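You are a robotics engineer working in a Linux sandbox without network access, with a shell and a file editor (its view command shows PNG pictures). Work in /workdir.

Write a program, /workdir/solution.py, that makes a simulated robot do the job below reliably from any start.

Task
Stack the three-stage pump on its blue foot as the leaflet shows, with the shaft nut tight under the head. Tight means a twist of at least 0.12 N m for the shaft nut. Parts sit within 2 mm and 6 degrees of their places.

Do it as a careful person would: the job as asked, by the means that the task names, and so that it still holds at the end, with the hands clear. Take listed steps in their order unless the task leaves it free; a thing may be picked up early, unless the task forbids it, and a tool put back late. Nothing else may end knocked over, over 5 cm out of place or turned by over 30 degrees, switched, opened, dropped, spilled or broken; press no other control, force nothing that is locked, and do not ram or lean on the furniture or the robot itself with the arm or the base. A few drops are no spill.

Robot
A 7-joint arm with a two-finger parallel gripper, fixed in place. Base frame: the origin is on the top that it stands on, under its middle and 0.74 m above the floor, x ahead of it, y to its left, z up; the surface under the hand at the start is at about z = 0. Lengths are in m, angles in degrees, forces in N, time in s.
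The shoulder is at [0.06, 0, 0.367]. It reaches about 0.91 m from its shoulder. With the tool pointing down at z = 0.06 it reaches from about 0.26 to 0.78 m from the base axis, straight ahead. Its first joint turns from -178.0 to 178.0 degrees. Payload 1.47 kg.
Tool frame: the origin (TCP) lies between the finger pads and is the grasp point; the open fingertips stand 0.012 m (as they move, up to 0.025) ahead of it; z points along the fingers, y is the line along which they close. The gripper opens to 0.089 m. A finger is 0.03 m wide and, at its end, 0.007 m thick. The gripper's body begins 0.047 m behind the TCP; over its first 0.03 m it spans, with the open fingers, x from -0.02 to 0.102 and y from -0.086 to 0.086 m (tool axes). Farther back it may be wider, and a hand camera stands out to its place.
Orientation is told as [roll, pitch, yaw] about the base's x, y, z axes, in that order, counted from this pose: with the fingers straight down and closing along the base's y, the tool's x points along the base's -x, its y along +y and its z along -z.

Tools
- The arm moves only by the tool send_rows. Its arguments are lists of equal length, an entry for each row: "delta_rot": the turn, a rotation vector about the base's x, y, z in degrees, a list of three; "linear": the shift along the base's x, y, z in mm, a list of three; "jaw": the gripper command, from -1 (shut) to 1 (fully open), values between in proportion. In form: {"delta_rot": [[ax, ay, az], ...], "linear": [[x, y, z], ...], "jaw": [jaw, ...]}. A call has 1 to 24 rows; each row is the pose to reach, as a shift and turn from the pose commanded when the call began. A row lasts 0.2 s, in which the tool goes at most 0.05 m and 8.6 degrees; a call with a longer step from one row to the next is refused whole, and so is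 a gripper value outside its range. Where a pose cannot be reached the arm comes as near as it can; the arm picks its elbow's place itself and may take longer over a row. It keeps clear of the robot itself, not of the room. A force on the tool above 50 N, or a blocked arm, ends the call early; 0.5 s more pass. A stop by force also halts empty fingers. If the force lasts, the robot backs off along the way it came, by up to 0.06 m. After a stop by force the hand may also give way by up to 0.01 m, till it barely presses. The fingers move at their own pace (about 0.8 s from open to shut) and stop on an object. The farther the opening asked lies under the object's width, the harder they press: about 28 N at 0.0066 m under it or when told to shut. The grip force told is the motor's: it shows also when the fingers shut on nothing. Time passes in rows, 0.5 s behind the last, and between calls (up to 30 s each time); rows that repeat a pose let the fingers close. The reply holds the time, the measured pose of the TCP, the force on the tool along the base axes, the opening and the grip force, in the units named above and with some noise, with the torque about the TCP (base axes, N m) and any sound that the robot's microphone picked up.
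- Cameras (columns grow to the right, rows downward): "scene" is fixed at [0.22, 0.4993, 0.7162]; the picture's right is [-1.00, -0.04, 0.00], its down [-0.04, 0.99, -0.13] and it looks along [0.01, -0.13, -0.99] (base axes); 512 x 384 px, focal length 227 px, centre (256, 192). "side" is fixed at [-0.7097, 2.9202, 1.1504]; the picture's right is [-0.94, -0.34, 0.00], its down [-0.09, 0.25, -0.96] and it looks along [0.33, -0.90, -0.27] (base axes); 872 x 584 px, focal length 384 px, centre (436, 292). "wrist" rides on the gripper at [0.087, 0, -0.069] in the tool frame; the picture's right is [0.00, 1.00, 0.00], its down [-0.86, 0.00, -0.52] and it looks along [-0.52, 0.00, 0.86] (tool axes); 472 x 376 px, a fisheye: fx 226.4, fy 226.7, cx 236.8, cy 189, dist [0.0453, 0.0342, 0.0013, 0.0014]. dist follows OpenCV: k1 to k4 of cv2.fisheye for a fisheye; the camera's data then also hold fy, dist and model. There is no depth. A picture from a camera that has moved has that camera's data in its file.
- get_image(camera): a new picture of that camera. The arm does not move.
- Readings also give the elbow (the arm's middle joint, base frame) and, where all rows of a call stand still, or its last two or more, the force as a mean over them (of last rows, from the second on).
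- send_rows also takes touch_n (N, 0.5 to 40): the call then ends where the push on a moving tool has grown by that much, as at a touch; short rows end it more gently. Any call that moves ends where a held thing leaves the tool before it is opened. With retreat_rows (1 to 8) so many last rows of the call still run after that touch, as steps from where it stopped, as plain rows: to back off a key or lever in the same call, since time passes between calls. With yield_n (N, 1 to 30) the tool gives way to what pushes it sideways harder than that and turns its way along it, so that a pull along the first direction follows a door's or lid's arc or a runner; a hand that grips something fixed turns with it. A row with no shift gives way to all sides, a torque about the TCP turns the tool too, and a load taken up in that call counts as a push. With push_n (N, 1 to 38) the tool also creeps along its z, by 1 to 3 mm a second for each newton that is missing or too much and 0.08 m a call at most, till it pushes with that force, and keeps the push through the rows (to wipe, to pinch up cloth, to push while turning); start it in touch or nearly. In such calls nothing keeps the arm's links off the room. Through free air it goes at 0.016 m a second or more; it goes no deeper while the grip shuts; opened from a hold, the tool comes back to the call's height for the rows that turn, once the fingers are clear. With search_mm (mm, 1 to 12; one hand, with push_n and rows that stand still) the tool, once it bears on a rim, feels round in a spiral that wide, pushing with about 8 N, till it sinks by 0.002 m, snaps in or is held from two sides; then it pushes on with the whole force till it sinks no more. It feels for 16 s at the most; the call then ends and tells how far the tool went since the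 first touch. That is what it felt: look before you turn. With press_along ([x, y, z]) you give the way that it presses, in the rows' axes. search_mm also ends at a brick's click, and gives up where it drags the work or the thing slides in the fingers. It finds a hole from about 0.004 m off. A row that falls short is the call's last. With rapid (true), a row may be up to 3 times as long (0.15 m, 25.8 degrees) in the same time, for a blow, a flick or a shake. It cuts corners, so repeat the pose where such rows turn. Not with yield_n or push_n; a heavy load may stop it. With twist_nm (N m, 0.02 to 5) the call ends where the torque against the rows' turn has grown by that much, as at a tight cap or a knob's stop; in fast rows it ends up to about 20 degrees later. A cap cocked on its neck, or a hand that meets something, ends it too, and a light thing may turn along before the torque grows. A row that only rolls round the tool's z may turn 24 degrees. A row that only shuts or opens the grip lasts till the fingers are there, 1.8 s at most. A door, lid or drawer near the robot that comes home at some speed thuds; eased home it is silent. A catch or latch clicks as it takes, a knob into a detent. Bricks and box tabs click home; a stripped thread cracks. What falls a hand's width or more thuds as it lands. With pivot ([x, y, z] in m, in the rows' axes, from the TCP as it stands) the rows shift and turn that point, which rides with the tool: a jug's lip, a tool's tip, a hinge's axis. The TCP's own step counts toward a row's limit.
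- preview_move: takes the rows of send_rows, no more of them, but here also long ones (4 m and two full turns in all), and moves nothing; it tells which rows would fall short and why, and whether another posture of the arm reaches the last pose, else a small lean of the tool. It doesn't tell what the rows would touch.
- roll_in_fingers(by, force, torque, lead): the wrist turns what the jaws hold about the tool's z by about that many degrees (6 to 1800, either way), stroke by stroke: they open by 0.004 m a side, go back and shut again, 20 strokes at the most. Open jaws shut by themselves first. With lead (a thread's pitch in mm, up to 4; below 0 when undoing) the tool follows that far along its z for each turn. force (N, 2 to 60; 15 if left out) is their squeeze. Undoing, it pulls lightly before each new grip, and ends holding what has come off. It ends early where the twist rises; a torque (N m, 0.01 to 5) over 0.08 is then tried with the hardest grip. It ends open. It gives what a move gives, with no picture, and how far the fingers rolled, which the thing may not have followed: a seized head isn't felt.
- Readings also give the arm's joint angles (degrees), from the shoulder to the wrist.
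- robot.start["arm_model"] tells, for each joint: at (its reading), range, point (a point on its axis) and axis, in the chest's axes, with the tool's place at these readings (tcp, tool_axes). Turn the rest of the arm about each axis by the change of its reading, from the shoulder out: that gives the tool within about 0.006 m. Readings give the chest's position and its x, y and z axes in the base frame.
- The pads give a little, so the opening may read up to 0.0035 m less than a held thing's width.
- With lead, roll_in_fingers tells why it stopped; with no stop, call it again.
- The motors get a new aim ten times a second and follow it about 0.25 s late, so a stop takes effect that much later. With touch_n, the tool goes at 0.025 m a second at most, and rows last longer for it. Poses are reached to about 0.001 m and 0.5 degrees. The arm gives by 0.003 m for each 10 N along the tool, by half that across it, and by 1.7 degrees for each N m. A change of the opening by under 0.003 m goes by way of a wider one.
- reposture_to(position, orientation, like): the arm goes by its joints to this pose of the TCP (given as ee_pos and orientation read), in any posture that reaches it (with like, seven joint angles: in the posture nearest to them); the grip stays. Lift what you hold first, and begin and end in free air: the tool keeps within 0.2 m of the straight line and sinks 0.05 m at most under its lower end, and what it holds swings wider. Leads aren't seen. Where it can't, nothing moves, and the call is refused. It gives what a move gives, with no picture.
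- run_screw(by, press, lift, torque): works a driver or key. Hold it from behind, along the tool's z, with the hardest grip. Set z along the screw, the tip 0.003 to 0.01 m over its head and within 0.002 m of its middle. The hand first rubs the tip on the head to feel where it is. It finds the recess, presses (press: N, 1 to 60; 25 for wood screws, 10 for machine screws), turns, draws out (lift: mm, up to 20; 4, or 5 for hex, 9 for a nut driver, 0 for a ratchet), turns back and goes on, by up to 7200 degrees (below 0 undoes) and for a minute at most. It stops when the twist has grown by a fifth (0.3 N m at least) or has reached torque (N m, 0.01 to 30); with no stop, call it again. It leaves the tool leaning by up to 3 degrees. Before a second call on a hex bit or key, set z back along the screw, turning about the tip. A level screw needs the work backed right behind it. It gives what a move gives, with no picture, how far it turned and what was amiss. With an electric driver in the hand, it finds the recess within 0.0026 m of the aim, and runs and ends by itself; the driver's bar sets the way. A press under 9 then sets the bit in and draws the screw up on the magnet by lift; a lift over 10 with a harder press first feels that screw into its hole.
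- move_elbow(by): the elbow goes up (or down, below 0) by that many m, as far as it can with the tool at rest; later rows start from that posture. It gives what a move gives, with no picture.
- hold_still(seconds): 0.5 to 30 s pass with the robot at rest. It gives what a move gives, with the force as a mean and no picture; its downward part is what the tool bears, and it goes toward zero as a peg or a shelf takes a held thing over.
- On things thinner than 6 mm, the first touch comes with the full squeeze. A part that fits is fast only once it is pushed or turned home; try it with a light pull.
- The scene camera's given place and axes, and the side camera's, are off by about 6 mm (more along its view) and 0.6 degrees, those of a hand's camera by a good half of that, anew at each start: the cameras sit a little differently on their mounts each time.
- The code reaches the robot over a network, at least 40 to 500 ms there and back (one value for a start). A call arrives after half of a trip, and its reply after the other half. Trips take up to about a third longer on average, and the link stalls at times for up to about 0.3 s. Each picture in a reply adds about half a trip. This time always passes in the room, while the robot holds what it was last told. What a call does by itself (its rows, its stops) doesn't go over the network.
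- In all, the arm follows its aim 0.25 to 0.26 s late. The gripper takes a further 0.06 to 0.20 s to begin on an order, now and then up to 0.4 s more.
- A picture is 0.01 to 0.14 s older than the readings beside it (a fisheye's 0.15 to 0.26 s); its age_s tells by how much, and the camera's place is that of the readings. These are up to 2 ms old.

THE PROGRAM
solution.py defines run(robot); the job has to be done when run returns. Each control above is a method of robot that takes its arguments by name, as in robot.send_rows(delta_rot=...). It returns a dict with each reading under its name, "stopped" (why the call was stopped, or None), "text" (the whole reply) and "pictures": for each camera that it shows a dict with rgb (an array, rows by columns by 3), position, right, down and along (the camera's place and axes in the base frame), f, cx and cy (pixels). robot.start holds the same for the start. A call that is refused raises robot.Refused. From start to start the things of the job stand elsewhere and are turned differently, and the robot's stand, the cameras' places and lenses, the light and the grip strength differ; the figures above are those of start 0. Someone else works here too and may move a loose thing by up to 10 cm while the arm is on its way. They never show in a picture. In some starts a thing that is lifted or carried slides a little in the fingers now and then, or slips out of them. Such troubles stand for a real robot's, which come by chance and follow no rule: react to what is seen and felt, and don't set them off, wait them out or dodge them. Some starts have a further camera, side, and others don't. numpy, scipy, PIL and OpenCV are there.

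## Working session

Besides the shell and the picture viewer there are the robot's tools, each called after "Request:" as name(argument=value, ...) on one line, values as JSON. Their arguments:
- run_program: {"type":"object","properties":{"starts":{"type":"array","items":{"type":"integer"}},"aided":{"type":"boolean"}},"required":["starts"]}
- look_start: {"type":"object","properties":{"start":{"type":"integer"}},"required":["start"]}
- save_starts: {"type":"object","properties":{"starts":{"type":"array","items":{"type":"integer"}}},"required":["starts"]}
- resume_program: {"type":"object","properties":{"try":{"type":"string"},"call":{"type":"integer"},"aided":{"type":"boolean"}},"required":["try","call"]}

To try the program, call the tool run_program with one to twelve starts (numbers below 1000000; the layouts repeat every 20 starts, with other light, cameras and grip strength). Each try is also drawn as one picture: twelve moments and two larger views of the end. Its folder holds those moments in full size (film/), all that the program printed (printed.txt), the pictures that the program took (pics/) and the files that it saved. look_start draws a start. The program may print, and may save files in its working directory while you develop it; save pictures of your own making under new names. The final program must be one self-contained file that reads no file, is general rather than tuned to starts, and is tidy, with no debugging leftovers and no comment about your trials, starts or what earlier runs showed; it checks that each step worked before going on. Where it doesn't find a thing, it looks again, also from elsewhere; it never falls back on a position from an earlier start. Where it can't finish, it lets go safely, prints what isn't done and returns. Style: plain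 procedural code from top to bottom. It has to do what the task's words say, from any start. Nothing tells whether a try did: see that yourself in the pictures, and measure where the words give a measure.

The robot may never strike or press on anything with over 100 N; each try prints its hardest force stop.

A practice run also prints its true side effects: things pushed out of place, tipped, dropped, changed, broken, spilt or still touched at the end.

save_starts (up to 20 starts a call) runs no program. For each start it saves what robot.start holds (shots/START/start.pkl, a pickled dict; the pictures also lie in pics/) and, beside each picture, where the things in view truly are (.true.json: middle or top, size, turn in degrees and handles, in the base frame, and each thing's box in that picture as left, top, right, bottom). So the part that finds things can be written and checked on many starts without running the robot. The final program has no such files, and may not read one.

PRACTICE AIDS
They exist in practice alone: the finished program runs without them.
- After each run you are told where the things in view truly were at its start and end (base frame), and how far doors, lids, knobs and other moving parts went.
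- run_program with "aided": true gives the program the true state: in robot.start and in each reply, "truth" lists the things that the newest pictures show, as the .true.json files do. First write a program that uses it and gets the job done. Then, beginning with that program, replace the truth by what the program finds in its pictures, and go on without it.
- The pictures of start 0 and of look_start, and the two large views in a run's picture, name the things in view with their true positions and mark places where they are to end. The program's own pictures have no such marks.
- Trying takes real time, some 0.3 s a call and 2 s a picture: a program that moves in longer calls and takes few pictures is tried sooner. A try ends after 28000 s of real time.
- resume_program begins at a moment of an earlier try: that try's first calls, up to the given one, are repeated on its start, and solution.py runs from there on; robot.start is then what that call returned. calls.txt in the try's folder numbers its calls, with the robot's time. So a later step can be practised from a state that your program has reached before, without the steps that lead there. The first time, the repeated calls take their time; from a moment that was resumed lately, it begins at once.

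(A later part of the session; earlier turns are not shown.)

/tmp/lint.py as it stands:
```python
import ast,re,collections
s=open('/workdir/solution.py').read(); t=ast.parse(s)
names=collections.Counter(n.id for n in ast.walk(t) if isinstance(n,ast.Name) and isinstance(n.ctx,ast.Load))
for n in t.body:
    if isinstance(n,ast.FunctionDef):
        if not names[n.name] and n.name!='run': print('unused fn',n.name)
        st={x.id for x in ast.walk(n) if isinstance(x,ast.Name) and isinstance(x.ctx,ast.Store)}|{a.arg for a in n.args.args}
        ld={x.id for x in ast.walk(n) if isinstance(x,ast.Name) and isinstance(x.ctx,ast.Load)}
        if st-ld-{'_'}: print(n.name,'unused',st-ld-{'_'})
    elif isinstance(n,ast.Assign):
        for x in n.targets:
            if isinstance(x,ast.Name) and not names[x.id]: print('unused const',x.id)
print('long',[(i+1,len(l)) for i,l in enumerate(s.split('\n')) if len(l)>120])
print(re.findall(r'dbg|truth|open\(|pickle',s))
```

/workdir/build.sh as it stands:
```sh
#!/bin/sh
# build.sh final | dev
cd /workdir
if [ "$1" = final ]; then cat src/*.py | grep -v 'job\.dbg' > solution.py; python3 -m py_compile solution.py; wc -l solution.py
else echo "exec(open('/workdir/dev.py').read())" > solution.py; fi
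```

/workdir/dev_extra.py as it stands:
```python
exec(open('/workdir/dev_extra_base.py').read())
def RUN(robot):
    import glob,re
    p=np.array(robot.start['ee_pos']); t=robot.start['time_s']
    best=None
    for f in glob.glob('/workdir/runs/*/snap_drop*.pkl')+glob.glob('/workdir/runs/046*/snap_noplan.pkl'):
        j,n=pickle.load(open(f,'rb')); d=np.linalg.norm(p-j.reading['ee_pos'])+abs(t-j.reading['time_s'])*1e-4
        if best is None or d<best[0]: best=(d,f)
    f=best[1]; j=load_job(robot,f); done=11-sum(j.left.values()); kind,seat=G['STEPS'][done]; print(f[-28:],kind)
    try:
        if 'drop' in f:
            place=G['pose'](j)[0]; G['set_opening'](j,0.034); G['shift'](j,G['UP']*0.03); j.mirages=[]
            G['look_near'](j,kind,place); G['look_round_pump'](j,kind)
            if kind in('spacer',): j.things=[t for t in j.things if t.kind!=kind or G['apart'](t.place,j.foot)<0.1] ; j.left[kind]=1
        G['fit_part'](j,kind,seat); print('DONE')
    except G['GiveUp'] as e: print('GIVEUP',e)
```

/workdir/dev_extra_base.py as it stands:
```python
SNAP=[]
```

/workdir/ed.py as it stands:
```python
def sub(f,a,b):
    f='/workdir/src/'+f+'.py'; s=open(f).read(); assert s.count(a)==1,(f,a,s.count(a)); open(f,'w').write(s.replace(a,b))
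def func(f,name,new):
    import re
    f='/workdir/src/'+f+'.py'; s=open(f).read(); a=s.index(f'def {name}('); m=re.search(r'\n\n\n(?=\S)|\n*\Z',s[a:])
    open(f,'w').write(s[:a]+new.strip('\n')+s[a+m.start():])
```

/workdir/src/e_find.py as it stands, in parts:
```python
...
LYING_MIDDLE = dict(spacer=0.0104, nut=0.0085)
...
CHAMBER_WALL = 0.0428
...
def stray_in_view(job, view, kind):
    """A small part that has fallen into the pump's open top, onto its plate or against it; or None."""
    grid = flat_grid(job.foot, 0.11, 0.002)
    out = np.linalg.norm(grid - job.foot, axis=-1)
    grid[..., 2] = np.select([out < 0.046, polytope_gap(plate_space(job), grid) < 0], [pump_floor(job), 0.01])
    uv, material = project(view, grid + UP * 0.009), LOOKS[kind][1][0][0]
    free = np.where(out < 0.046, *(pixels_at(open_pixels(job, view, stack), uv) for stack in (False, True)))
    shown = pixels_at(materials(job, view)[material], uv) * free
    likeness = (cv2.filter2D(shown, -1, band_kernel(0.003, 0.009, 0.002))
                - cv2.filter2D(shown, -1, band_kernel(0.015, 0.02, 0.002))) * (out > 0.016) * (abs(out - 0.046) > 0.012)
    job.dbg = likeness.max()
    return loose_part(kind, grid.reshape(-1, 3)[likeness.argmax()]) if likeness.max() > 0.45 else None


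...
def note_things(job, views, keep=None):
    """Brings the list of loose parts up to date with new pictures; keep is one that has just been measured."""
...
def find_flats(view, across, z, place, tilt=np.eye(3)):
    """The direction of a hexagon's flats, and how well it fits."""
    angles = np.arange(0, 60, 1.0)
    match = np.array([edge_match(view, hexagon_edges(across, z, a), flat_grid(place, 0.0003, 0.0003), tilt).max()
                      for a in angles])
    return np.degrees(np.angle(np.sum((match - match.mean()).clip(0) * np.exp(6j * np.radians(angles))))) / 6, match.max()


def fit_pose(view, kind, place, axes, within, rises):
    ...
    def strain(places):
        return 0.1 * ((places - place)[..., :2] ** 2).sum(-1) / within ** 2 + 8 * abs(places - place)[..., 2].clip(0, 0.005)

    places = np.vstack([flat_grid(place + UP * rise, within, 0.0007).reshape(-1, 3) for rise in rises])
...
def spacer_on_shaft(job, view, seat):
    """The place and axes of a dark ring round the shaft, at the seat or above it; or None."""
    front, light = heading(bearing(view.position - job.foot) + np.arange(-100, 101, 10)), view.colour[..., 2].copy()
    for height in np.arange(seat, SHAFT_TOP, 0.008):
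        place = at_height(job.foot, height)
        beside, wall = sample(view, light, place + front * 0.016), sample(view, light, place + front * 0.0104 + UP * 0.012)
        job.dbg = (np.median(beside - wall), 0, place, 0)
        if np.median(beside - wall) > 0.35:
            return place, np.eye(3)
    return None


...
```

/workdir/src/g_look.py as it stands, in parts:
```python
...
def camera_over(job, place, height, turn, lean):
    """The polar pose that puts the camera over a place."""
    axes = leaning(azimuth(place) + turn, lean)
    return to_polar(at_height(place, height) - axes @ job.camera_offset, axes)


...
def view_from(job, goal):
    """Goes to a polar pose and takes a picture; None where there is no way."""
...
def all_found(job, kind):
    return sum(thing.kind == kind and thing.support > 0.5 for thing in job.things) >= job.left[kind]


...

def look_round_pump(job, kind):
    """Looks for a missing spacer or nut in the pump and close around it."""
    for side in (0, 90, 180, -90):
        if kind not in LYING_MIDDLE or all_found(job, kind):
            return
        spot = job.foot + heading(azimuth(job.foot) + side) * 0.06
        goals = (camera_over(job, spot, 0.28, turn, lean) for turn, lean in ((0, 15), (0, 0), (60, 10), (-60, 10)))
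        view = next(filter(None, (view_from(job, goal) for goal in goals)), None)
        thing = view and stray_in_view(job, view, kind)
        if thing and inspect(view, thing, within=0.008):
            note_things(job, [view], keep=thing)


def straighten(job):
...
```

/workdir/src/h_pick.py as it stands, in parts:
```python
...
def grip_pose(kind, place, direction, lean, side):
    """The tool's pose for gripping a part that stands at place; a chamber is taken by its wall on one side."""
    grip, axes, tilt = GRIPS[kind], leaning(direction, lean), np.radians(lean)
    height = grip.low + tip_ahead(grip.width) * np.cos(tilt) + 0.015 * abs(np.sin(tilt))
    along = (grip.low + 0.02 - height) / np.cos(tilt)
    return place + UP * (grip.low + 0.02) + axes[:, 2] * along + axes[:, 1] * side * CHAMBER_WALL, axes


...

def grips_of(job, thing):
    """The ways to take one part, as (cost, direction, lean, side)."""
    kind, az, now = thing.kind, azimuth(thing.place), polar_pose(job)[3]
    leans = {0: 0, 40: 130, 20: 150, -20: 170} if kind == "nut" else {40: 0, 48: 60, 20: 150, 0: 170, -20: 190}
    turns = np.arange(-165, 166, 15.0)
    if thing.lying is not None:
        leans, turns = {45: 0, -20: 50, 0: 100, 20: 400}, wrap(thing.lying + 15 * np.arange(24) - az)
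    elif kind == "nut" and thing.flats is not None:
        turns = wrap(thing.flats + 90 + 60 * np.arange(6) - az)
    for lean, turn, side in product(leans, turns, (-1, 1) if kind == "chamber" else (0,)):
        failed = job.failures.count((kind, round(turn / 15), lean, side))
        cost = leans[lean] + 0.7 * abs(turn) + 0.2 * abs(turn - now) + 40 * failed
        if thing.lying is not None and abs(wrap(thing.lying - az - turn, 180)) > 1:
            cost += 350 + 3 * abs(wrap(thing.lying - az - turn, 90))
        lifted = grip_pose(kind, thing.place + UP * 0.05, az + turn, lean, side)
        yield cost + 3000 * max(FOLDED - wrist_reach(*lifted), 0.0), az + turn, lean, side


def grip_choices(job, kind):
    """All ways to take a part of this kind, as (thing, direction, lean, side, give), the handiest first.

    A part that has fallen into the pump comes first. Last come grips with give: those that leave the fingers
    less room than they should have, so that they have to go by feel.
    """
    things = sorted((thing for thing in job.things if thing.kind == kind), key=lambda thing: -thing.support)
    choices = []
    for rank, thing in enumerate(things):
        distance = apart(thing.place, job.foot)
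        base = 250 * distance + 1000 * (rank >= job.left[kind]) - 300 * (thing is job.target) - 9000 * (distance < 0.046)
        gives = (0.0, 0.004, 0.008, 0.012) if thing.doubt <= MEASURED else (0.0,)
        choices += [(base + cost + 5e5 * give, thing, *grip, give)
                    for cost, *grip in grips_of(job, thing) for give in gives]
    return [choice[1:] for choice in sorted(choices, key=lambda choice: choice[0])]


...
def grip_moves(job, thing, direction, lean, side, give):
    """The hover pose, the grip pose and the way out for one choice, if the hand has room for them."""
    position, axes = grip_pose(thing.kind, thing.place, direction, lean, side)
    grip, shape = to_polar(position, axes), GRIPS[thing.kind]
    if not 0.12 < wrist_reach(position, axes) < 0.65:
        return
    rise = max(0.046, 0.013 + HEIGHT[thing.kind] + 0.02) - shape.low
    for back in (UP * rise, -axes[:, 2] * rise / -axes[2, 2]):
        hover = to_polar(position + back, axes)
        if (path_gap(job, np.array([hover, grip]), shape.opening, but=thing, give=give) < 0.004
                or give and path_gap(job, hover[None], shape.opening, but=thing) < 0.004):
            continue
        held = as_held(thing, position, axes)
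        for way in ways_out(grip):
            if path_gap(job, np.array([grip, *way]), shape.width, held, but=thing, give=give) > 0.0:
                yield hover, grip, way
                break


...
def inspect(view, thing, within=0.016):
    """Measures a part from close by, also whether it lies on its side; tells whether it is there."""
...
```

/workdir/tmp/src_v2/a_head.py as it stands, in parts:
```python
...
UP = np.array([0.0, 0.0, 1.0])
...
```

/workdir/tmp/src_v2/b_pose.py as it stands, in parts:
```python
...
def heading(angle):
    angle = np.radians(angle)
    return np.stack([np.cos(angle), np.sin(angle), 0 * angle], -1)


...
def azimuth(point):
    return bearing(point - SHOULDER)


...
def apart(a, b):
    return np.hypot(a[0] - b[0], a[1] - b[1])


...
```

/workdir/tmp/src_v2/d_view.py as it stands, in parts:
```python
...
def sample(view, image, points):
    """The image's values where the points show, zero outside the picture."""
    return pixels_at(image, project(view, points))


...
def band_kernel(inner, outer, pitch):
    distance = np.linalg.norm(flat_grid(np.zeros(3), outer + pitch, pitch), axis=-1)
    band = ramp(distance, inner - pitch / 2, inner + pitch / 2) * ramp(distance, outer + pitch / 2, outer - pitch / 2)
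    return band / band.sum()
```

Request:
resume_program(try="046_start521", call=211, aided=true)

```text
start 521: the program ran to its end; ended at 462 s after 94 calls; force stops 0; side effects: none; picture: runs/048_start521/film.png
truly, at the start (base frame, m): shaft spacer middle [0.311, -0.272, 0.008], turned -7.0 degrees; stage chamber middle [0.16, -0.548, 0.019], turned 90.0 degrees; stage impeller middle [0.381, -0.375, 0.008], turned 83.0 degrees; shaft spacer middle [0.301, -0.468, 0.008], turned -143.0 degrees; stage chamber middle [0.2, -0.759, 0.019], turned -98.0 degrees; stage impeller middle [0.156, -0.437, 0.008], turned -73.0 degrees; shaft spacer middle [0.362, -0.215, 0.008], turned 111.0 degrees; stage chamber middle [0.339, -0.626, 0.019], turned 106.0 degrees; stage impeller middle [0.331, 0.092, 0.008], turned -92.0 degrees; pump head middle [0.219, 0.03, 0.019], turned 82.0 degrees; shaft nut middle [0.358, -0.502, 0.008], turned -133.0 degrees; leaflet middle [-0.045, -0.458, 0.133], turned 93.0 degrees
truly, at the end (base frame, m): shaft spacer middle [0.271, -0.365, 0.063], turned 54.0 degrees; stage chamber middle [0.27, -0.365, 0.047], turned 108.0 degrees; stage impeller middle [0.381, -0.375, 0.008], turned 83.0 degrees; shaft spacer middle [0.17, -0.708, 0.01], turned 103.0 degrees; stage chamber middle [0.2, -0.759, 0.019], turned -98.0 degrees; stage impeller middle [0.27, -0.365, 0.047], turned -30.0 degrees; stage chamber middle [0.339, -0.626, 0.019], turned 106.0 degrees; stage impeller middle [0.331, 0.092, 0.008], turned -92.0 degrees; pump head middle [0.219, 0.03, 0.019], turned 82.0 degrees; shaft nut middle [0.358, -0.502, 0.008], turned -133.0 degrees; leaflet middle [-0.044, -0.458, 0.133], turned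 93.0 degrees
/046_start521/snap_drop2.pkl spacer
DONE
calls 305 previews 14
```

Request:
resume_program(try="046_start523", call=87, aided=true)

```text
start 523: the program ran to its end; ended at 249 s after 77 calls; force stops 0; side effects: none; picture: runs/049_start523/film.png
truly, at the start (base frame, m): shaft spacer middle [0.591, 0.16, 0.008], turned -77.0 degrees; stage chamber middle [0.275, 0.346, 0.019], turned -54.0 degrees; stage impeller middle [0.487, 0.141, 0.008], turned -153.0 degrees; shaft spacer middle [0.274, 0.498, 0.008], turned -169.0 degrees; stage chamber middle [0.079, 0.307, 0.019], turned 125.0 degrees; stage impeller middle [0.449, 0.46, 0.008], turned 82.0 degrees; shaft spacer middle [0.727, 0.257, 0.008], turned 118.0 degrees; stage chamber middle [0.306, 0.108, 0.019], turned 109.0 degrees; stage impeller middle [0.65, 0.289, 0.008], turned -90.0 degrees; pump head middle [0.748, 0.436, 0.019], turned 118.0 degrees; shaft nut middle [0.613, 0.216, 0.008], turned 147.0 degrees
truly, at the end (base frame, m): shaft spacer middle [0.615, 0.092, 0.008], turned -72.0 degrees; stage chamber middle [0.275, 0.346, 0.019], turned -54.0 degrees; stage impeller middle [0.487, 0.141, 0.008], turned -153.0 degrees; shaft spacer middle [0.437, 0.354, 0.031], turned 165.0 degrees; stage chamber middle [0.079, 0.307, 0.019], turned 125.0 degrees; stage impeller middle [0.449, 0.46, 0.008], turned 82.0 degrees; shaft spacer middle [0.435, 0.33, 0.031], turned 142.0 degrees; stage chamber middle [0.306, 0.108, 0.019], turned 109.0 degrees; stage impeller middle [0.65, 0.289, 0.008], turned -90.0 degrees; pump head middle [0.748, 0.436, 0.019], turned 118.0 degrees; shaft nut middle [0.613, 0.216, 0.008], turned 147.0 degrees; leaflet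 middle [0.498, 0.633, 0.133], turned -2.0 degrees
/046_start523/snap_drop1.pkl spacer
DONE
calls 164 previews 14
```

Request:
resume_program(try="046_start536", call=287, aided=true)

```text
start 536: the program ran to its end; ended at 551 s after 53 calls; force stops 0; side effects: none; picture: runs/050_start536/film.png
truly, at the start (base frame, m): shaft spacer middle [0.625, 0.394, 0.008], turned 126.0 degrees; stage chamber middle [0.699, 0.164, 0.019], turned 113.0 degrees; stage impeller middle [0.383, 0.109, 0.008], turned 116.0 degrees; shaft spacer middle [0.484, 0.117, 0.008], turned -18.0 degrees; stage chamber middle [0.806, 0.012, 0.019], turned -107.0 degrees; stage impeller middle [0.277, 0.459, 0.008], turned 99.0 degrees; shaft spacer middle [0.116, 0.294, 0.008], turned 54.0 degrees; stage chamber middle [0.774, 0.365, 0.019], turned 167.0 degrees; stage impeller middle [0.498, 0.381, 0.008], turned -29.0 degrees; pump head middle [0.268, 0.265, 0.019], turned -140.0 degrees; shaft nut middle [0.371, 0.292, 0.008], turned 111.0 degrees
truly, at the end (base frame, m): stage chamber middle [0.516, 0.22, 0.047], turned 122.0 degrees; stage impeller middle [0.383, 0.109, 0.008], turned 116.0 degrees; shaft spacer middle [0.515, 0.22, 0.095], turned 9.0 degrees; stage chamber middle [0.806, 0.012, 0.019], turned -107.0 degrees; stage impeller middle [0.515, 0.22, 0.079], turned 59.0 degrees; stage chamber middle [0.516, 0.22, 0.079], turned 165.0 degrees; stage impeller middle [0.515, 0.22, 0.047], turned 0.0 degrees; pump head middle [0.268, 0.265, 0.019], turned -140.0 degrees; shaft nut middle [0.371, 0.292, 0.008], turned 111.0 degrees; leaflet middle [0.448, -0.07, 0.133], turned -177.0 degrees
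046_start536/snap_noplan.pkl spacer
DONE
calls 340 previews 7
```

```bash
cd /workdir && cp tmp/final_v2.py solution.py && cat > brief.sh <<'E'
#!/bin/sh
# brief.sh RUN [lines] [width]
grep -vE "settle|lower|pv |STACK|reckoned|elbow|low_route|check_held|wriggle|reposture|plan_placing" runs/$1/log.txt | sed 's/ \[[0-9.]*s\]//' | cut -c1-${3:-170} | head -${2:-14}
E
chmod +x brief.sh; ./brief.sh 049_start523 14; echo; ./brief.sh 050_start536 9
```

```text
#101 t143 look_near [('spa', 0.728, 0.256, 12.2), ('spa', 0.615, 0.093, 3.5), ('spa', 0.115, 0.271, 0.4), ([0.615, 0.092, 0.008], 0), ([0.417, 0.355, 0.031], 0), ([0.727,
#105 t147 stray_in_view ([-18.0, 26.0, 23.0], 0.87)
#105 t147 inspect (True, 'spacer', [0.64, 0.57], None, [413.5, 354.3, 23.0], None, 'TRUE [417.0, 355.0, 31.0] yaw 149.0 tilt 0')
#106 t147 plan_grip ('spacer', [413.5, 354.3], 'r', (0.5), 'turn', -30, (40, 0, 0.008), 9)
#109 t153 inspect (True, 'spacer', [0.48, 0.47], None, [417.8, 354.8, 23.0], None, 'TRUE [417.0, 355.0, 31.0] yaw 149.0 tilt 0')
#109 t153 pick None
#113 t160 plan_grip ('spacer', [417.8, 354.8], 'r', (0.5), 'turn', -60, (40, 0, 0.008), 11)
#116 t165 inspect (True, 'spacer', [0.42, 0.45], (30.0), [417.5, 357.5, 23.0], None, 'TRUE [417.0, 355.0, 31.0] yaw 149.0 tilt 0')
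#116 t165 pick None
#117 t165 plan_grip ('spacer', [417.5, 357.5], 'r', (0.51), 'turn', -30, (45, 0, 0.008), 5)
#120 t170 inspect (True, 'spacer', [0.47, 0.55], (30.0), [416.8, 356.6, 23.0], None, 'TRUE [417.0, 355.0, 31.0] yaw 149.0 tilt 0')
    #122 row 13: TOUCH [] [406.9, 354.7, 55.0] [-2.9, 1.0, -1.2] 0.0357
#124 t183 pick off [-15.7, 0.0, 30.5] centre [421.3, 351.9, 79.5] tiltvec [-0.2, 0.4] flats 58.8 w 0.0
#130 t191 seen_on_shaft (False, 'spacer', False, [-0.08, 0.0], [0.0, 0.0, 104.0], 0, [([1.7, 24.0, 0.0], 0, 166.0)])

#288 t455 plan_grip ('spacer', [490.0, 46.5], 'r', (0.43), 'turn', -72, (45, 0, 0.004), 15)
#291 t464 inspect (True, 'spacer', [0.2, 0.51], (114.0), [488.8, 45.7, 0.0], None, 'TRUE [489.0, 46.0, 11.0] yaw 24.0 tilt 90')
#298 t475 pick off [-5.2, 0.0, 31.4] centre [490.3, 42.9, 56.4] tiltvec [-21.0, 47.5] flats 54.3 w 0.0209
    #302 LOWELBOW send_rows [0.2377, 0.2312, 0.4263] [45.8, 70.7, 38.1, 75.8, 152.1, -60.4, -125.4]
    #302 row 20: TOUCH [] [183.8, 414.2, 28.7] [0.8, -0.4, 0.2] 0.0209
    #303 LOWELBOW send_rows [0.2377, 0.2312, 0.4263] [45.8, 70.7, 38.1, 75.8, 152.1, -60.4, -125.4]
#304 t493 set_down (True, [])
#313 t507 plan_grip ('spacer', [168.7, 405.7], 'r', (0.42), 'turn', 0, (40, 0, 0.0), 19)
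#316 t513 inspect (True, 'spacer', [0.59, 0.36], None, [177.9, 407.4, 0.0], None, 'TRUE [178.0, 408.0, 8.0] yaw 57.0 tilt 180')
```

```bash
cd /workdir && cat > /tmp/e4.py <<'E'
from ed import *
sub('h_pick','''    position, axes = grip_pose(thing.kind, thing.place, direction, lean, side)
    grip, shape''','''    position, axes = grip_pose(thing.kind, thing.place, direction, lean, side)
    if is_in_pump(job, thing):  # off the part's middle, away from the wall
        position = position + heading(direction) * (heading(direction) @ (job.foot - thing.place)) * 0.2
    grip, shape''')
sub('h_pick','''def grips_of(''','''def is_in_pump(job, thing):
    return apart(thing.place, job.foot) < CHAMBER_WALL


def grips_of(''')
sub('h_pick','''        distance = apart(thing.place, job.foot)
        base = 250 * distance + 1000 * (rank >= job.left[kind]) - 300 * (thing is job.target) - 9000 * (distance < 0.046)
''','''        base = (250 * apart(thing.place, job.foot) + 1000 * (rank >= job.left[kind]) - 300 * (thing is job.target)
                - 9000 * is_in_pump(job, thing))
''')
E
PYTHONPATH=/workdir python3 /tmp/e4.py && sed -i "s/            if kind in('spacer',): j.things=.*/            pass/" dev_extra.py && ./build.sh dev
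```

```text
(no output)
```

Request:
resume_program(try="046_start523", call=87, aided=true)

```text
start 523: the program ran to its end; ended at 193 s after 46 calls; force stops 0; side effects: none; picture: runs/051_start523/film.png
truly, at the start (base frame, m): shaft spacer middle [0.591, 0.16, 0.008], turned -77.0 degrees; stage chamber middle [0.275, 0.346, 0.019], turned -54.0 degrees; stage impeller middle [0.487, 0.141, 0.008], turned -153.0 degrees; shaft spacer middle [0.274, 0.498, 0.008], turned -169.0 degrees; stage chamber middle [0.079, 0.307, 0.019], turned 125.0 degrees; stage impeller middle [0.449, 0.46, 0.008], turned 82.0 degrees; shaft spacer middle [0.727, 0.257, 0.008], turned 118.0 degrees; stage chamber middle [0.306, 0.108, 0.019], turned 109.0 degrees; stage impeller middle [0.65, 0.289, 0.008], turned -90.0 degrees; pump head middle [0.748, 0.436, 0.019], turned 118.0 degrees; shaft nut middle [0.613, 0.216, 0.008], turned 147.0 degrees
truly, at the end (base frame, m): shaft spacer middle [0.615, 0.092, 0.008], turned -72.0 degrees; stage chamber middle [0.275, 0.346, 0.019], turned -54.0 degrees; stage impeller middle [0.487, 0.141, 0.008], turned -153.0 degrees; shaft spacer middle [0.436, 0.33, 0.031], turned -125.0 degrees; stage chamber middle [0.079, 0.307, 0.019], turned 125.0 degrees; stage impeller middle [0.449, 0.46, 0.008], turned 82.0 degrees; shaft spacer middle [0.727, 0.257, 0.008], turned 118.0 degrees; stage chamber middle [0.306, 0.108, 0.019], turned 109.0 degrees; stage impeller middle [0.65, 0.289, 0.008], turned -90.0 degrees; pump head middle [0.748, 0.436, 0.019], turned 118.0 degrees; shaft nut middle [0.613, 0.216, 0.008], turned 147.0 degrees; leaflet middle [0.498, 0.633, 0.133], turned -2.0 degrees
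/046_start523/snap_drop1.pkl spacer
DONE
calls 133 previews 7
```

Request:
resume_program(try="046_start526", call=81, aided=true)

```text
start 526: the program ran to its end; ended at 266 s after 105 calls; force stops 0; side effects: none; picture: runs/052_start526/film.png
truly, at the start (base frame, m): shaft spacer middle [0.447, 0.138, 0.008], turned 164.0 degrees; stage chamber middle [0.53, 0.085, 0.019], turned 141.0 degrees; stage impeller middle [0.48, -0.347, 0.008], turned -49.0 degrees; shaft spacer middle [0.418, 0.063, 0.008], turned -89.0 degrees; stage chamber middle [0.269, 0.126, 0.019], turned 120.0 degrees; stage impeller middle [0.755, -0.158, 0.008], turned 83.0 degrees; shaft spacer middle [0.653, -0.108, 0.008], turned 176.0 degrees; stage chamber middle [0.383, -0.224, 0.019], turned 108.0 degrees; stage impeller middle [0.579, -0.181, 0.008], turned -27.0 degrees; pump head middle [0.629, -0.299, 0.019], turned 145.0 degrees; shaft nut middle [0.322, 0.01, 0.008], turned 121.0 degrees; leaflet middle [0.692, 0.16, 0.133], turned -47.0 degrees
truly, at the end (base frame, m): shaft spacer middle [0.447, 0.138, 0.008], turned 164.0 degrees; stage chamber middle [0.53, 0.085, 0.019], turned 141.0 degrees; stage impeller middle [0.48, -0.347, 0.008], turned -49.0 degrees; shaft spacer middle [0.471, -0.074, 0.031], turned -6.0 degrees; stage chamber middle [0.269, 0.126, 0.019], turned 120.0 degrees; stage impeller middle [0.755, -0.158, 0.008], turned 83.0 degrees; shaft spacer middle [0.653, -0.108, 0.008], turned 176.0 degrees; stage chamber middle [0.383, -0.224, 0.019], turned 108.0 degrees; stage impeller middle [0.579, -0.181, 0.008], turned -27.0 degrees; pump head middle [0.629, -0.299, 0.019], turned 145.0 degrees; shaft nut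 middle [0.322, 0.01, 0.008], turned 121.0 degrees
/046_start526/snap_drop1.pkl spacer
DONE
calls 186 previews 16
```

Request:
resume_program(try="046_start531", call=208, aided=true)

```text
start 531: the program ran to its end; ended at 549 s after 151 calls; force stops 0; side effects: none; picture: runs/053_start531/film.png
truly, at the start (base frame, m): shaft spacer middle [0.235, -0.046, 0.008], turned -4.0 degrees; stage chamber middle [0.461, 0.132, 0.019], turned -163.0 degrees; stage impeller middle [0.594, 0.06, 0.008], turned 63.0 degrees; shaft spacer middle [0.385, 0.064, 0.008], turned 150.0 degrees; stage chamber middle [0.224, 0.181, 0.019], turned 85.0 degrees; stage impeller middle [0.614, -0.125, 0.008], turned -87.0 degrees; shaft spacer middle [0.526, -0.308, 0.008], turned 139.0 degrees; stage chamber middle [0.333, -0.017, 0.019], turned -59.0 degrees; stage impeller middle [0.726, -0.226, 0.008], turned -78.0 degrees; pump head middle [0.559, -0.399, 0.019], turned -62.0 degrees; shaft nut middle [0.446, -0.15, 0.008], turned -128.0 degrees
truly, at the end (base frame, m): shaft spacer middle [0.515, -0.009, 0.054], turned 84.0 degrees; stage chamber middle [0.506, -0.038, 0.047], turned 173.0 degrees; stage impeller middle [0.594, 0.06, 0.008], turned 63.0 degrees; stage chamber middle [0.224, 0.181, 0.019], turned 85.0 degrees; stage impeller middle [0.506, -0.039, 0.047], turned -105.0 degrees; shaft spacer middle [0.506, -0.038, 0.063], turned -57.0 degrees; stage chamber middle [0.333, -0.017, 0.019], turned -59.0 degrees; stage impeller middle [0.726, -0.226, 0.008], turned -78.0 degrees; pump head middle [0.559, -0.399, 0.019], turned -62.0 degrees; shaft nut middle [0.446, -0.15, 0.008], turned -128.0 degrees; leaflet middle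 [0.744, 0.16, 0.133], turned -40.0 degrees
/046_start531/snap_drop2.pkl spacer
DONE
calls 359 previews 32
```

```bash
cd /workdir; for r in 051_start523 052_start526 053_start531; do echo "== $r"; ./brief.sh $r 30 150 | grep -v look_near | head -11; done
```

```text
== 051_start523
#105 t146 stray_in_view ([-18.0, 26.0, 23.0], 0.93)
#105 t146 inspect (True, 'spacer', [0.64, 0.54], None, [413.5, 354.4, 23.0], None, 'TRUE [417.0, 355.0, 31.0] yaw 149.0 tilt 0')
#106 t146 plan_grip ('spacer', [413.5, 354.4], 'r', (0.5), 'turn', -90, (40, 0, 0.004), 16)
#109 t152 inspect (True, 'spacer', [0.47, 0.45], None, [416.8, 355.5, 23.0], None, 'TRUE [417.0, 355.0, 31.0] yaw 149.0 tilt 0')
#116 t163 pick off [-17.7, 0.0, 24.9] centre [417.4, 352.7, 80.8] tiltvec [0.1, -0.0] flats 59.5 w 0.0208
    #126 row 9: TOUCHo [] [433.0, 327.2, 53.3] [0.1, 0.2, 0.0] 0.0208
#126 t182 slide_on (True, [0.023, (41.328)])
#127 t183 put_on (True, [0.023])
#133 t193 seen_on_shaft (True, 'spacer', True, [0.6, 0.0], [0.0, 0.0, 0.0], 0, [([0.7, 0.0, 0.0], 0, -125.0)])
#133 t193 fit_part (False, ['spacer', 0.023])
== 052_start526
#99 t131 stray_in_view ([-16.0, 28.0, 23.0], 0.69)
#99 t131 inspect (True, 'spacer', [0.32, 0.48], (24.0), [456.5, -44.6, 23.0], None, 'TRUE [455.0, -46.0, 34.0] yaw -158.0 tilt 90')
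#104 t136 plan_grip ('spacer', [456.5, -44.6], 'r', (0.4), 'turn', -60, (45, 0, 0.004), 13)
#107 t141 inspect (True, 'spacer', [0.22, 0.57], (114.0), [455.1, -45.9, 23.0], None, 'TRUE [455.0, -46.0, 34.0] yaw -158.0 tilt 90')
#107 t141 pick None
#113 t148 plan_grip ('spacer', [455.1, -45.9], 'r', (0.4), 'turn', -44, (45, 0, 0.004), 12)
#116 t152 inspect (True, 'spacer', [0.21, 0.58], (114.0), [454.8, -45.8, 23.0], None, 'TRUE [455.0, -46.0, 34.0] yaw -158.0 tilt 90')
#123 t162 pick off [-19.8, 0.0, 23.6] centre [453.1, -46.3, 80.1] tiltvec [0.5, 0.6] flats 0.0 w 0.0209
    #127 row 19: TOUCH [] [422.7, 210.3, 29.8] [-0.1, -0.2, 1.1] 0.0209
#129 t174 set_down (True, [])
#135 t182 plan_grip ('spacer', [423.7, 210.0], 'r', (0.42), 'turn', 0, (40, 0, 0.0), 11)
== 053_start531
#240 t347 plan_grip ('spacer', [52.7, 252.9], 'r', (0.25), 'turn', -135, (40, 0, 0.0), 27)
#244 t358 inspect (False, 'spacer', [0.04, 0.1], None, [52.7, 252.9, 0.0], None, 'TRUE [618.0, 21.0, 10.0] yaw -64.0 tilt 90')
#244 t358 pick None
#245 t358 plan_grip ('spacer', [155.2, 499.1], 'r', (0.51), 'turn', 0, (40, 0, 0.0), 21)
#248 t366 inspect (False, 'spacer', [0.18, 0.28], None, [155.2, 499.1, 0.0], None, '')
#262 t381 pick None
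#266 t387 plan_grip None
SNAP noplan call 266
#270 t392 inspect (True, 'spacer', [0.22, 0.66], (24.0), [619.2, 20.9, 0.0], None, 'TRUE [618.0, 21.0, 10.0] yaw -64.0 tilt 90')
#270 t392 look_closer [('imp', 0.597, 0.059, 16.7), ('imp', 0.726, -0.225, 16.2), ('nut', 0.445, -0.153, 13.4), ('hea', 0.56, -0.398, 11.2), ('cha', 0
#270 t392 pick None
```

```bash
cd /workdir && cat > /tmp/e5.py <<'E'
from ed import *
func('g_look','look_round_pump','''def look_round_pump(job, kind):
    """Looks for a spacer or nut in the pump and close around it: from two sides, or four while one is missing."""
    for side in (90, -90, 0, 180):
        if kind not in LYING_MIDDLE or side % 180 == 0 and all_found(job, kind):
            return
        spot = job.foot + heading(azimuth(job.foot) + side) * 0.06
        goals = (camera_over(job, spot, 0.28, turn, lean) for turn, lean in ((0, 15), (0, 0), (60, 10), (-60, 10)))
        view = next(filter(None, (view_from(job, goal) for goal in goals)), None)
        thing = view and stray_in_view(job, view, kind)
        if thing and inspect(view, thing, within=0.008):
            note_things(job, [view], keep=thing)
            return
''')
sub('e_find','''    likeness = (cv2.filter2D(shown, -1, band_kernel(0.003, 0.009, 0.002))
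                - cv2.filter2D(shown, -1, band_kernel(0.015, 0.02, 0.002))) * (out > 0.016) * (abs(out - 0.046) > 0.012)
''','''    middle, around = (cv2.filter2D(shown, -1, band_kernel(*band, 0.002)) for band in ((0.003, 0.009), (0.015, 0.02)))
    likeness = (middle - around) * (out > 0.016) * (abs(out - 0.046) > 0.012)
''')
sub('e_find','''    return np.degrees(np.angle(np.sum((match - match.mean()).clip(0) * np.exp(6j * np.radians(angles))))) / 6, match.max()
''','''    mean = np.sum((match - match.mean()).clip(0) * np.exp(6j * np.radians(angles)))
    return np.degrees(np.angle(mean)) / 6, match.max()
''')
sub('e_find','''        return 0.1 * ((places - place)[..., :2] ** 2).sum(-1) / within ** 2 + 8 * abs(places - place)[..., 2].clip(0, 0.005)
''','''        off = abs(places - place)
        return 0.1 * (off[..., :2] ** 2).sum(-1) / within ** 2 + 8 * off[..., 2].clip(0, 0.005)
''')
sub('e_find','''        beside, wall = sample(view, light, place + front * 0.016), sample(view, light, place + front * 0.0104 + UP * 0.012)
''','''        beside = sample(view, light, place + front * 0.016)
        wall = sample(view, light, place + front * 0.0104 + UP * 0.012)
''')
E
PYTHONPATH=/workdir python3 /tmp/e5.py && ./build.sh final && python3 /tmp/lint.py && ./build.sh dev && sed -i "s/P=dict(.*),far=0.08/P=dict(spacer=0.6,nut=1.0,impeller=0.0,chamber=0.0,head=0.0),far=0.11/" dev_drop.py && echo "exec(open('/workdir/dev_drop.py').read())" > dev_extra.py
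```

```text
1581 solution.py
long []
[]
```

Request:
run_program(starts=[540,541,542,544,547,550,551,554,557,559], aided=true)

```text
start 540: the program ran to its end; ended at 703 s after 473 calls; force stops 0; side effects: none; picture: runs/054_start540/film.png
truly, at the start (base frame, m): shaft spacer middle [0.441, 0.343, 0.008], turned -147.0 degrees; stage chamber middle [0.149, 0.392, 0.019], turned -137.0 degrees; stage impeller middle [0.484, 0.272, 0.008], turned 98.0 degrees; shaft spacer middle [0.348, 0.634, 0.008], turned 90.0 degrees; stage chamber middle [0.475, 0.578, 0.019], turned 128.0 degrees; stage impeller middle [0.278, -0.054, 0.008], turned -73.0 degrees; shaft spacer middle [0.404, 0.4, 0.008], turned 31.0 degrees; stage chamber middle [0.31, 0.408, 0.019], turned -153.0 degrees; stage impeller middle [0.457, 0.152, 0.008], turned -159.0 degrees; pump head middle [0.192, 0.127, 0.019], turned 67.0 degrees; shaft nut middle [0.362, -0.077, 0.008], turned -78.0 degrees; leaflet middle [0.648, 0.286, 0.133], turned -92.0 degrees
truly, at the end (base frame, m): shaft spacer middle [0.313, 0.354, 0.011], turned 179.0 degrees; stage chamber middle [0.33, 0.265, 0.047], turned 159.0 degrees; stage impeller middle [0.33, 0.265, 0.047], turned 150.0 degrees; stage chamber middle [0.33, 0.265, 0.079], turned 90.0 degrees; stage impeller middle [0.278, -0.054, 0.008], turned -73.0 degrees; stage chamber middle [0.316, 0.421, 0.019], turned -154.0 degrees; stage impeller middle [0.33, 0.265, 0.079], turned -90.0 degrees; pump head middle [0.192, 0.127, 0.019], turned 67.0 degrees; leaflet middle [0.648, 0.286, 0.133], turned -92.0 degrees
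Stopped: the spacer could not be put on. Not put on: spacer, chamber, impeller, nut, head.
calls 473 previews 69

start 541: the program ran to its end; ended at 1171 s after 589 calls; force stops 0; side effects: none; picture: runs/054_start541/film.png
truly, at the start (base frame, m): shaft spacer middle [0.311, -0.272, 0.008], turned -7.0 degrees; stage chamber middle [0.16, -0.548, 0.019], turned 90.0 degrees; stage impeller middle [0.381, -0.376, 0.008], turned 83.0 degrees; shaft spacer middle [0.3, -0.468, 0.008], turned -143.0 degrees; stage chamber middle [0.199, -0.759, 0.019], turned -98.0 degrees; stage impeller middle [0.156, -0.437, 0.008], turned -73.0 degrees; shaft spacer middle [0.362, -0.216, 0.008], turned 111.0 degrees; stage chamber middle [0.339, -0.626, 0.019], turned 106.0 degrees; stage impeller middle [0.331, 0.092, 0.008], turned -92.0 degrees; pump head middle [0.219, 0.03, 0.019], turned 82.0 degrees; shaft nut middle [0.358, -0.502, 0.008], turned -133.0 degrees; leaflet middle [-0.045, -0.458, 0.133], turned 93.0 degrees
truly, at the end (base frame, m): stage chamber middle [0.27, -0.365, 0.047], turned 108.0 degrees; stage impeller middle [0.27, -0.365, 0.079], turned 85.0 degrees; stage chamber middle [0.27, -0.366, 0.111], turned -78.0 degrees; stage impeller middle [0.27, -0.365, 0.047], turned -32.0 degrees; stage chamber middle [0.27, -0.366, 0.079], turned 111.0 degrees; stage impeller middle [0.27, -0.365, 0.111], turned 148.0 degrees; pump head middle [0.271, -0.366, 0.143], turned -93.0 degrees; shaft nut middle [0.27, -0.365, 0.126], turned 113.0 degrees; leaflet middle [-0.012, -0.487, 0.133], turned 89.0 degrees
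calls 589 previews 70

start 542: the program ran to its end; ended at 299 s after 231 calls; force stops 0; side effects: none; picture: runs/054_start542/film.png
truly, at the start (base frame, m): shaft spacer middle [0.466, 0.015, 0.008], turned 20.0 degrees; stage chamber middle [0.49, 0.115, 0.019], turned -42.0 degrees; stage impeller middle [0.42, -0.275, 0.008], turned -76.0 degrees; shaft spacer middle [0.419, 0.048, 0.008], turned 122.0 degrees; stage chamber middle [0.417, 0.238, 0.019], turned 31.0 degrees; stage impeller middle [0.65, 0.009, 0.008], turned 1.0 degrees; shaft spacer middle [0.609, 0.091, 0.008], turned 30.0 degrees; stage chamber middle [0.284, -0.115, 0.019], turned 161.0 degrees; stage impeller middle [0.715, -0.102, 0.008], turned -149.0 degrees; pump head middle [0.6, -0.427, 0.019], turned 94.0 degrees; shaft nut middle [0.546, -0.261, 0.008], turned -98.0 degrees; leaflet middle [0.728, 0.177, 0.133], turned -47.0 degrees
truly, at the end (base frame, m): shaft spacer middle [0.612, 0.064, 0.008], turned 122.0 degrees; stage chamber middle [0.49, 0.115, 0.019], turned -42.0 degrees; stage impeller middle [0.42, -0.275, 0.008], turned -76.0 degrees; shaft spacer middle [0.419, 0.048, 0.008], turned 122.0 degrees; stage chamber middle [0.417, 0.238, 0.019], turned 31.0 degrees; stage impeller middle [0.633, 0.01, 0.008], turned 0.0 degrees; shaft spacer middle [0.616, 0.117, 0.008], turned 24.0 degrees; stage chamber middle [0.284, -0.115, 0.019], turned 161.0 degrees; stage impeller middle [0.715, -0.102, 0.008], turned -149.0 degrees; pump head middle [0.6, -0.427, 0.019], turned 94.0 degrees; shaft nut middle [0.546, -0.261, 0.008], turned -98.0 degrees; leaflet middle [0.728, 0.177, 0.133], turned -47.0 degrees
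Stopped: the spacer could not be put on. Not put on: spacer, chamber, impeller, spacer, chamber, impeller, spacer, chamber, impeller, nut, head.
calls 231 previews 31

start 544: the program ran to its end; ended at 453 s after 329 calls; force stops 0; side effects: none; picture: runs/054_start544/film.png
truly, at the start (base frame, m): shaft spacer middle [0.64, 0.41, 0.008], turned -16.0 degrees; stage chamber middle [0.278, 0.351, 0.019], turned 156.0 degrees; stage impeller middle [0.616, 0.157, 0.008], turned -106.0 degrees; shaft spacer middle [0.179, 0.339, 0.008], turned -120.0 degrees; stage chamber middle [0.065, 0.414, 0.019], turned -17.0 degrees; stage impeller middle [0.547, 0.309, 0.008], turned -85.0 degrees; shaft spacer middle [0.595, 0.432, 0.008], turned -179.0 degrees; stage chamber middle [0.379, 0.114, 0.019], turned 50.0 degrees; stage impeller middle [0.667, 0.273, 0.008], turned -110.0 degrees; pump head middle [0.774, 0.441, 0.019], turned -86.0 degrees; shaft nut middle [0.477, 0.204, 0.008], turned 169.0 degrees; leaflet middle [0.487, 0.595, 0.133], turned 3.0 degrees
truly, at the end (base frame, m): shaft spacer middle [0.524, 0.178, 0.011], turned -26.0 degrees; stage chamber middle [0.435, 0.33, 0.047], turned 139.0 degrees; stage impeller middle [0.616, 0.157, 0.008], turned -106.0 degrees; shaft spacer middle [0.179, 0.339, 0.008], turned -120.0 degrees; stage chamber middle [0.065, 0.414, 0.019], turned -17.0 degrees; stage impeller middle [0.536, 0.3, 0.008], turned -86.0 degrees; stage chamber middle [0.379, 0.114, 0.019], turned 50.0 degrees; stage impeller middle [0.435, 0.33, 0.047], turned -120.0 degrees; pump head middle [0.774, 0.441, 0.019], turned -86.0 degrees; shaft nut middle [0.477, 0.204, 0.008], turned 169.0 degrees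; leaflet middle [0.487, 0.595, 0.133], turned 3.0 degrees
Stopped: the spacer could not be put on. Not put on: spacer, chamber, impeller, spacer, chamber, impeller, nut, head.
calls 329 previews 45

start 547: the program ran to its end; ended at 628 s after 408 calls; force stops 0; side effects: none; picture: runs/054_start547/film.png
truly, at the start (base frame, m): shaft spacer middle [0.319, -0.732, 0.008], turned -177.0 degrees; stage chamber middle [0.172, -0.64, 0.019], turned 174.0 degrees; stage impeller middle [0.302, -0.109, 0.008], turned -145.0 degrees; shaft spacer middle [0.132, -0.466, 0.008], turned 77.0 degrees; stage chamber middle [0.205, -0.785, 0.019], turned 176.0 degrees; stage impeller middle [0.141, -0.219, 0.008], turned -178.0 degrees; shaft spacer middle [0.273, -0.333, 0.008], turned -11.0 degrees; stage chamber middle [0.338, -0.617, 0.019], turned 85.0 degrees; stage impeller middle [0.422, -0.38, 0.008], turned -59.0 degrees; pump head middle [0.437, -0.115, 0.019], turned -113.0 degrees; shaft nut middle [0.37, -0.273, 0.008], turned -159.0 degrees
truly, at the end (base frame, m): shaft spacer middle [0.26, -0.493, 0.056], turned -169.0 degrees; stage chamber middle [0.172, -0.64, 0.019], turned 174.0 degrees; stage chamber middle [0.205, -0.785, 0.019], turned 176.0 degrees; stage impeller middle [0.141, -0.219, 0.008], turned -178.0 degrees; stage chamber middle [0.27, -0.465, 0.047], turned 84.0 degrees; stage impeller middle [0.27, -0.465, 0.047], turned -90.0 degrees; pump head middle [0.437, -0.115, 0.019], turned -113.0 degrees; leaflet middle [-0.021, -0.453, 0.133], turned 94.0 degrees
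Stopped: the spacer could not be put on. Not put on: spacer, chamber, impeller, spacer, chamber, impeller, nut, head.
calls 408 previews 66

start 550: the program ran to its end; ended at 1390 s after 937 calls; force stops 0; side effects: none; picture: runs/054_start550/film.png
truly, at the start (base frame, m): shaft spacer middle [0.351, 0.275, 0.008], turned 133.0 degrees; stage chamber middle [0.253, -0.112, 0.019], turned 143.0 degrees; stage impeller middle [0.314, -0.236, 0.008], turned -111.0 degrees; shaft spacer middle [0.472, 0.154, 0.008], turned -9.0 degrees; stage chamber middle [0.349, 0.448, 0.019], turned 76.0 degrees; stage impeller middle [0.557, -0.006, 0.008], turned -130.0 degrees; shaft spacer middle [0.277, 0.128, 0.008], turned -67.0 degrees; stage chamber middle [0.178, 0.252, 0.019], turned -10.0 degrees; stage impeller middle [0.733, -0.068, 0.008], turned -10.0 degrees; pump head middle [0.576, -0.259, 0.019], turned -51.0 degrees; shaft nut middle [0.603, 0.068, 0.008], turned -179.0 degrees; leaflet middle [0.623, 0.278, 0.133], turned -49.0 degrees
truly, at the end (base frame, m): stage chamber middle [0.4, 0.067, 0.079], turned -145.0 degrees; stage impeller middle [0.4, 0.067, 0.111], turned -100.0 degrees; stage chamber middle [0.4, 0.068, 0.047], turned -17.0 degrees; stage chamber middle [0.4, 0.067, 0.111], turned -49.0 degrees; pump head middle [0.576, -0.259, 0.019], turned -51.0 degrees; shaft nut middle [0.488, 0.127, 0.009], turned 60.0 degrees; leaflet middle [0.623, 0.278, 0.133], turned -49.0 degrees
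Stopped: the nut could not be put on. Not put on: nut, head.
calls 937 previews 178

start 551: the program ran to its end; ended at 365 s after 240 calls; force stops 0; side effects: none; picture: runs/054_start551/film.png
truly, at the start (base frame, m): shaft spacer middle [0.235, -0.046, 0.008], turned -4.0 degrees; stage chamber middle [0.461, 0.132, 0.019], turned -163.0 degrees; stage impeller middle [0.594, 0.06, 0.008], turned 63.0 degrees; shaft spacer middle [0.385, 0.064, 0.008], turned 150.0 degrees; stage chamber middle [0.224, 0.181, 0.019], turned 85.0 degrees; stage impeller middle [0.614, -0.125, 0.008], turned -87.0 degrees; shaft spacer middle [0.526, -0.308, 0.008], turned 139.0 degrees; stage chamber middle [0.333, -0.017, 0.019], turned -59.0 degrees; stage impeller middle [0.726, -0.226, 0.008], turned -78.0 degrees; pump head middle [0.559, -0.399, 0.019], turned -62.0 degrees; shaft nut middle [0.446, -0.15, 0.008], turned -128.0 degrees; leaflet middle [0.744, 0.16, 0.133], turned -40.0 degrees
truly, at the end (base frame, m): shaft spacer middle [0.235, -0.046, 0.008], turned -4.0 degrees; stage chamber middle [0.461, 0.132, 0.019], turned -163.0 degrees; stage impeller middle [0.594, 0.06, 0.008], turned 63.0 degrees; stage chamber middle [0.224, 0.181, 0.019], turned 85.0 degrees; stage impeller middle [0.58, -0.116, 0.008], turned -91.0 degrees; shaft spacer middle [0.793, -0.022, 0.01], turned 69.0 degrees; stage chamber middle [0.333, -0.017, 0.019], turned -59.0 degrees; stage impeller middle [0.726, -0.226, 0.008], turned -78.0 degrees; pump head middle [0.496, -0.406, 0.019], turned -63.0 degrees; shaft nut middle [0.446, -0.15, 0.008], turned -128.0 degrees; leaflet middle [0.744, 0.16, 0.133], turned -40.0 degrees
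Stopped: the spacer could not be put on. Not put on: spacer, chamber, impeller, spacer, chamber, impeller, spacer, chamber, impeller, nut, head.
calls 240 previews 34

start 554: the program ran to its end; ended at 699 s after 407 calls; force stops 1, the hardest at 50 N; side effects: none; picture: runs/054_start554/film.png
truly, at the start (base frame, m): shaft spacer middle [0.193, -0.192, 0.008], turned -83.0 degrees; stage chamber middle [0.465, 0.018, 0.019], turned 75.0 degrees; stage impeller middle [0.606, -0.083, 0.008], turned -114.0 degrees; shaft spacer middle [0.347, -0.101, 0.008], turned 129.0 degrees; stage chamber middle [0.193, 0.103, 0.019], turned 162.0 degrees; stage impeller middle [0.765, -0.362, 0.008], turned -45.0 degrees; shaft spacer middle [0.306, -0.225, 0.008], turned -133.0 degrees; stage chamber middle [0.242, -0.046, 0.019], turned -15.0 degrees; stage impeller middle [0.747, -0.189, 0.008], turned 106.0 degrees; pump head middle [0.652, -0.435, 0.019], turned -13.0 degrees; shaft nut middle [0.553, -0.393, 0.008], turned 22.0 degrees; leaflet middle [0.651, 0.107, 0.133], turned -46.0 degrees
truly, at the end (base frame, m): shaft spacer middle [0.193, -0.192, 0.008], turned -83.0 degrees; stage chamber middle [0.47, -0.145, 0.047], turned 74.0 degrees; stage impeller middle [0.47, -0.145, 0.047], turned -106.0 degrees; stage chamber middle [0.193, 0.103, 0.019], turned 162.0 degrees; stage impeller middle [0.765, -0.362, 0.008], turned -45.0 degrees; shaft spacer middle [0.484, -0.169, 0.056], turned 158.0 degrees; stage chamber middle [0.242, -0.046, 0.019], turned -15.0 degrees; stage impeller middle [0.747, -0.189, 0.008], turned 106.0 degrees; pump head middle [0.652, -0.435, 0.019], turned -13.0 degrees; shaft nut middle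 [0.553, -0.393, 0.008], turned 22.0 degrees; leaflet middle [0.651, 0.107, 0.133], turned -46.0 degrees
Stopped: the spacer could not be put on. Not put on: spacer, chamber, impeller, spacer, chamber, impeller, nut, head.
calls 407 previews 64

start 557: the program ran to its end; ended at 1157 s after 782 calls; force stops 0; side effects: none; picture: runs/054_start557/film.png
truly, at the start (base frame, m): shaft spacer middle [0.303, -0.127, 0.008], turned -134.0 degrees; stage chamber middle [0.361, 0.113, 0.019], turned 14.0 degrees; stage impeller middle [0.597, -0.034, 0.008], turned 177.0 degrees; shaft spacer middle [0.37, -0.194, 0.008], turned 85.0 degrees; stage chamber middle [0.239, 0.322, 0.019], turned 114.0 degrees; stage impeller middle [0.225, -0.188, 0.008], turned -93.0 degrees; shaft spacer middle [0.267, 0.012, 0.008], turned -111.0 degrees; stage chamber middle [0.225, 0.167, 0.019], turned -45.0 degrees; stage impeller middle [0.707, -0.105, 0.008], turned 67.0 degrees; pump head middle [0.749, -0.265, 0.019], turned -52.0 degrees; shaft nut middle [0.531, -0.085, 0.008], turned -93.0 degrees
truly, at the end (base frame, m): stage chamber middle [0.435, -0.038, 0.047], turned 1.0 degrees; stage chamber middle [0.436, -0.038, 0.111], turned 12.0 degrees; stage impeller middle [0.435, -0.039, 0.111], turned -160.0 degrees; stage chamber middle [0.436, -0.038, 0.079], turned -52.0 degrees; pump head middle [0.749, -0.265, 0.019], turned -52.0 degrees; shaft nut middle [0.598, -0.194, 0.008], turned -155.0 degrees; leaflet middle [0.682, 0.16, 0.133], turned -44.0 degrees
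Stopped: the nut could not be put on. Not put on: nut, head.
calls 782 previews 104

start 559: the program ran to its end; ended at 1246 s after 864 calls; force stops 0; side effects: none; picture: runs/054_start559/film.png
truly, at the start (base frame, m): shaft spacer middle [0.555, -0.166, 0.008], turned -138.0 degrees; stage chamber middle [0.392, -0.126, 0.019], turned 157.0 degrees; stage impeller middle [0.399, -0.48, 0.008], turned 1.0 degrees; shaft spacer middle [0.26, -0.226, 0.008], turned -155.0 degrees; stage chamber middle [0.402, 0.023, 0.019], turned 65.0 degrees; stage impeller middle [0.299, -0.698, 0.008], turned -94.0 degrees; shaft spacer middle [0.366, -0.574, 0.008], turned -45.0 degrees; stage chamber middle [0.193, -0.103, 0.019], turned -69.0 degrees; stage impeller middle [0.146, -0.412, 0.008], turned -117.0 degrees; pump head middle [0.176, -0.579, 0.019], turned -161.0 degrees; shaft nut middle [0.48, -0.381, 0.008], turned 71.0 degrees
truly, at the end (base frame, m): stage chamber middle [0.33, -0.335, 0.047], turned 155.0 degrees; stage chamber middle [0.33, -0.335, 0.079], turned -18.0 degrees; stage impeller middle [0.33, -0.335, 0.111], turned -86.0 degrees; stage chamber middle [0.331, -0.335, 0.111], turned 9.0 degrees; pump head middle [0.176, -0.579, 0.019], turned -161.0 degrees; shaft nut middle [0.533, -0.391, 0.009], turned -88.0 degrees; leaflet middle [0.641, -0.417, 0.133], turned -89.0 degrees
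Stopped: the nut could not be put on. Not put on: nut, head.
calls 864 previews 104
```

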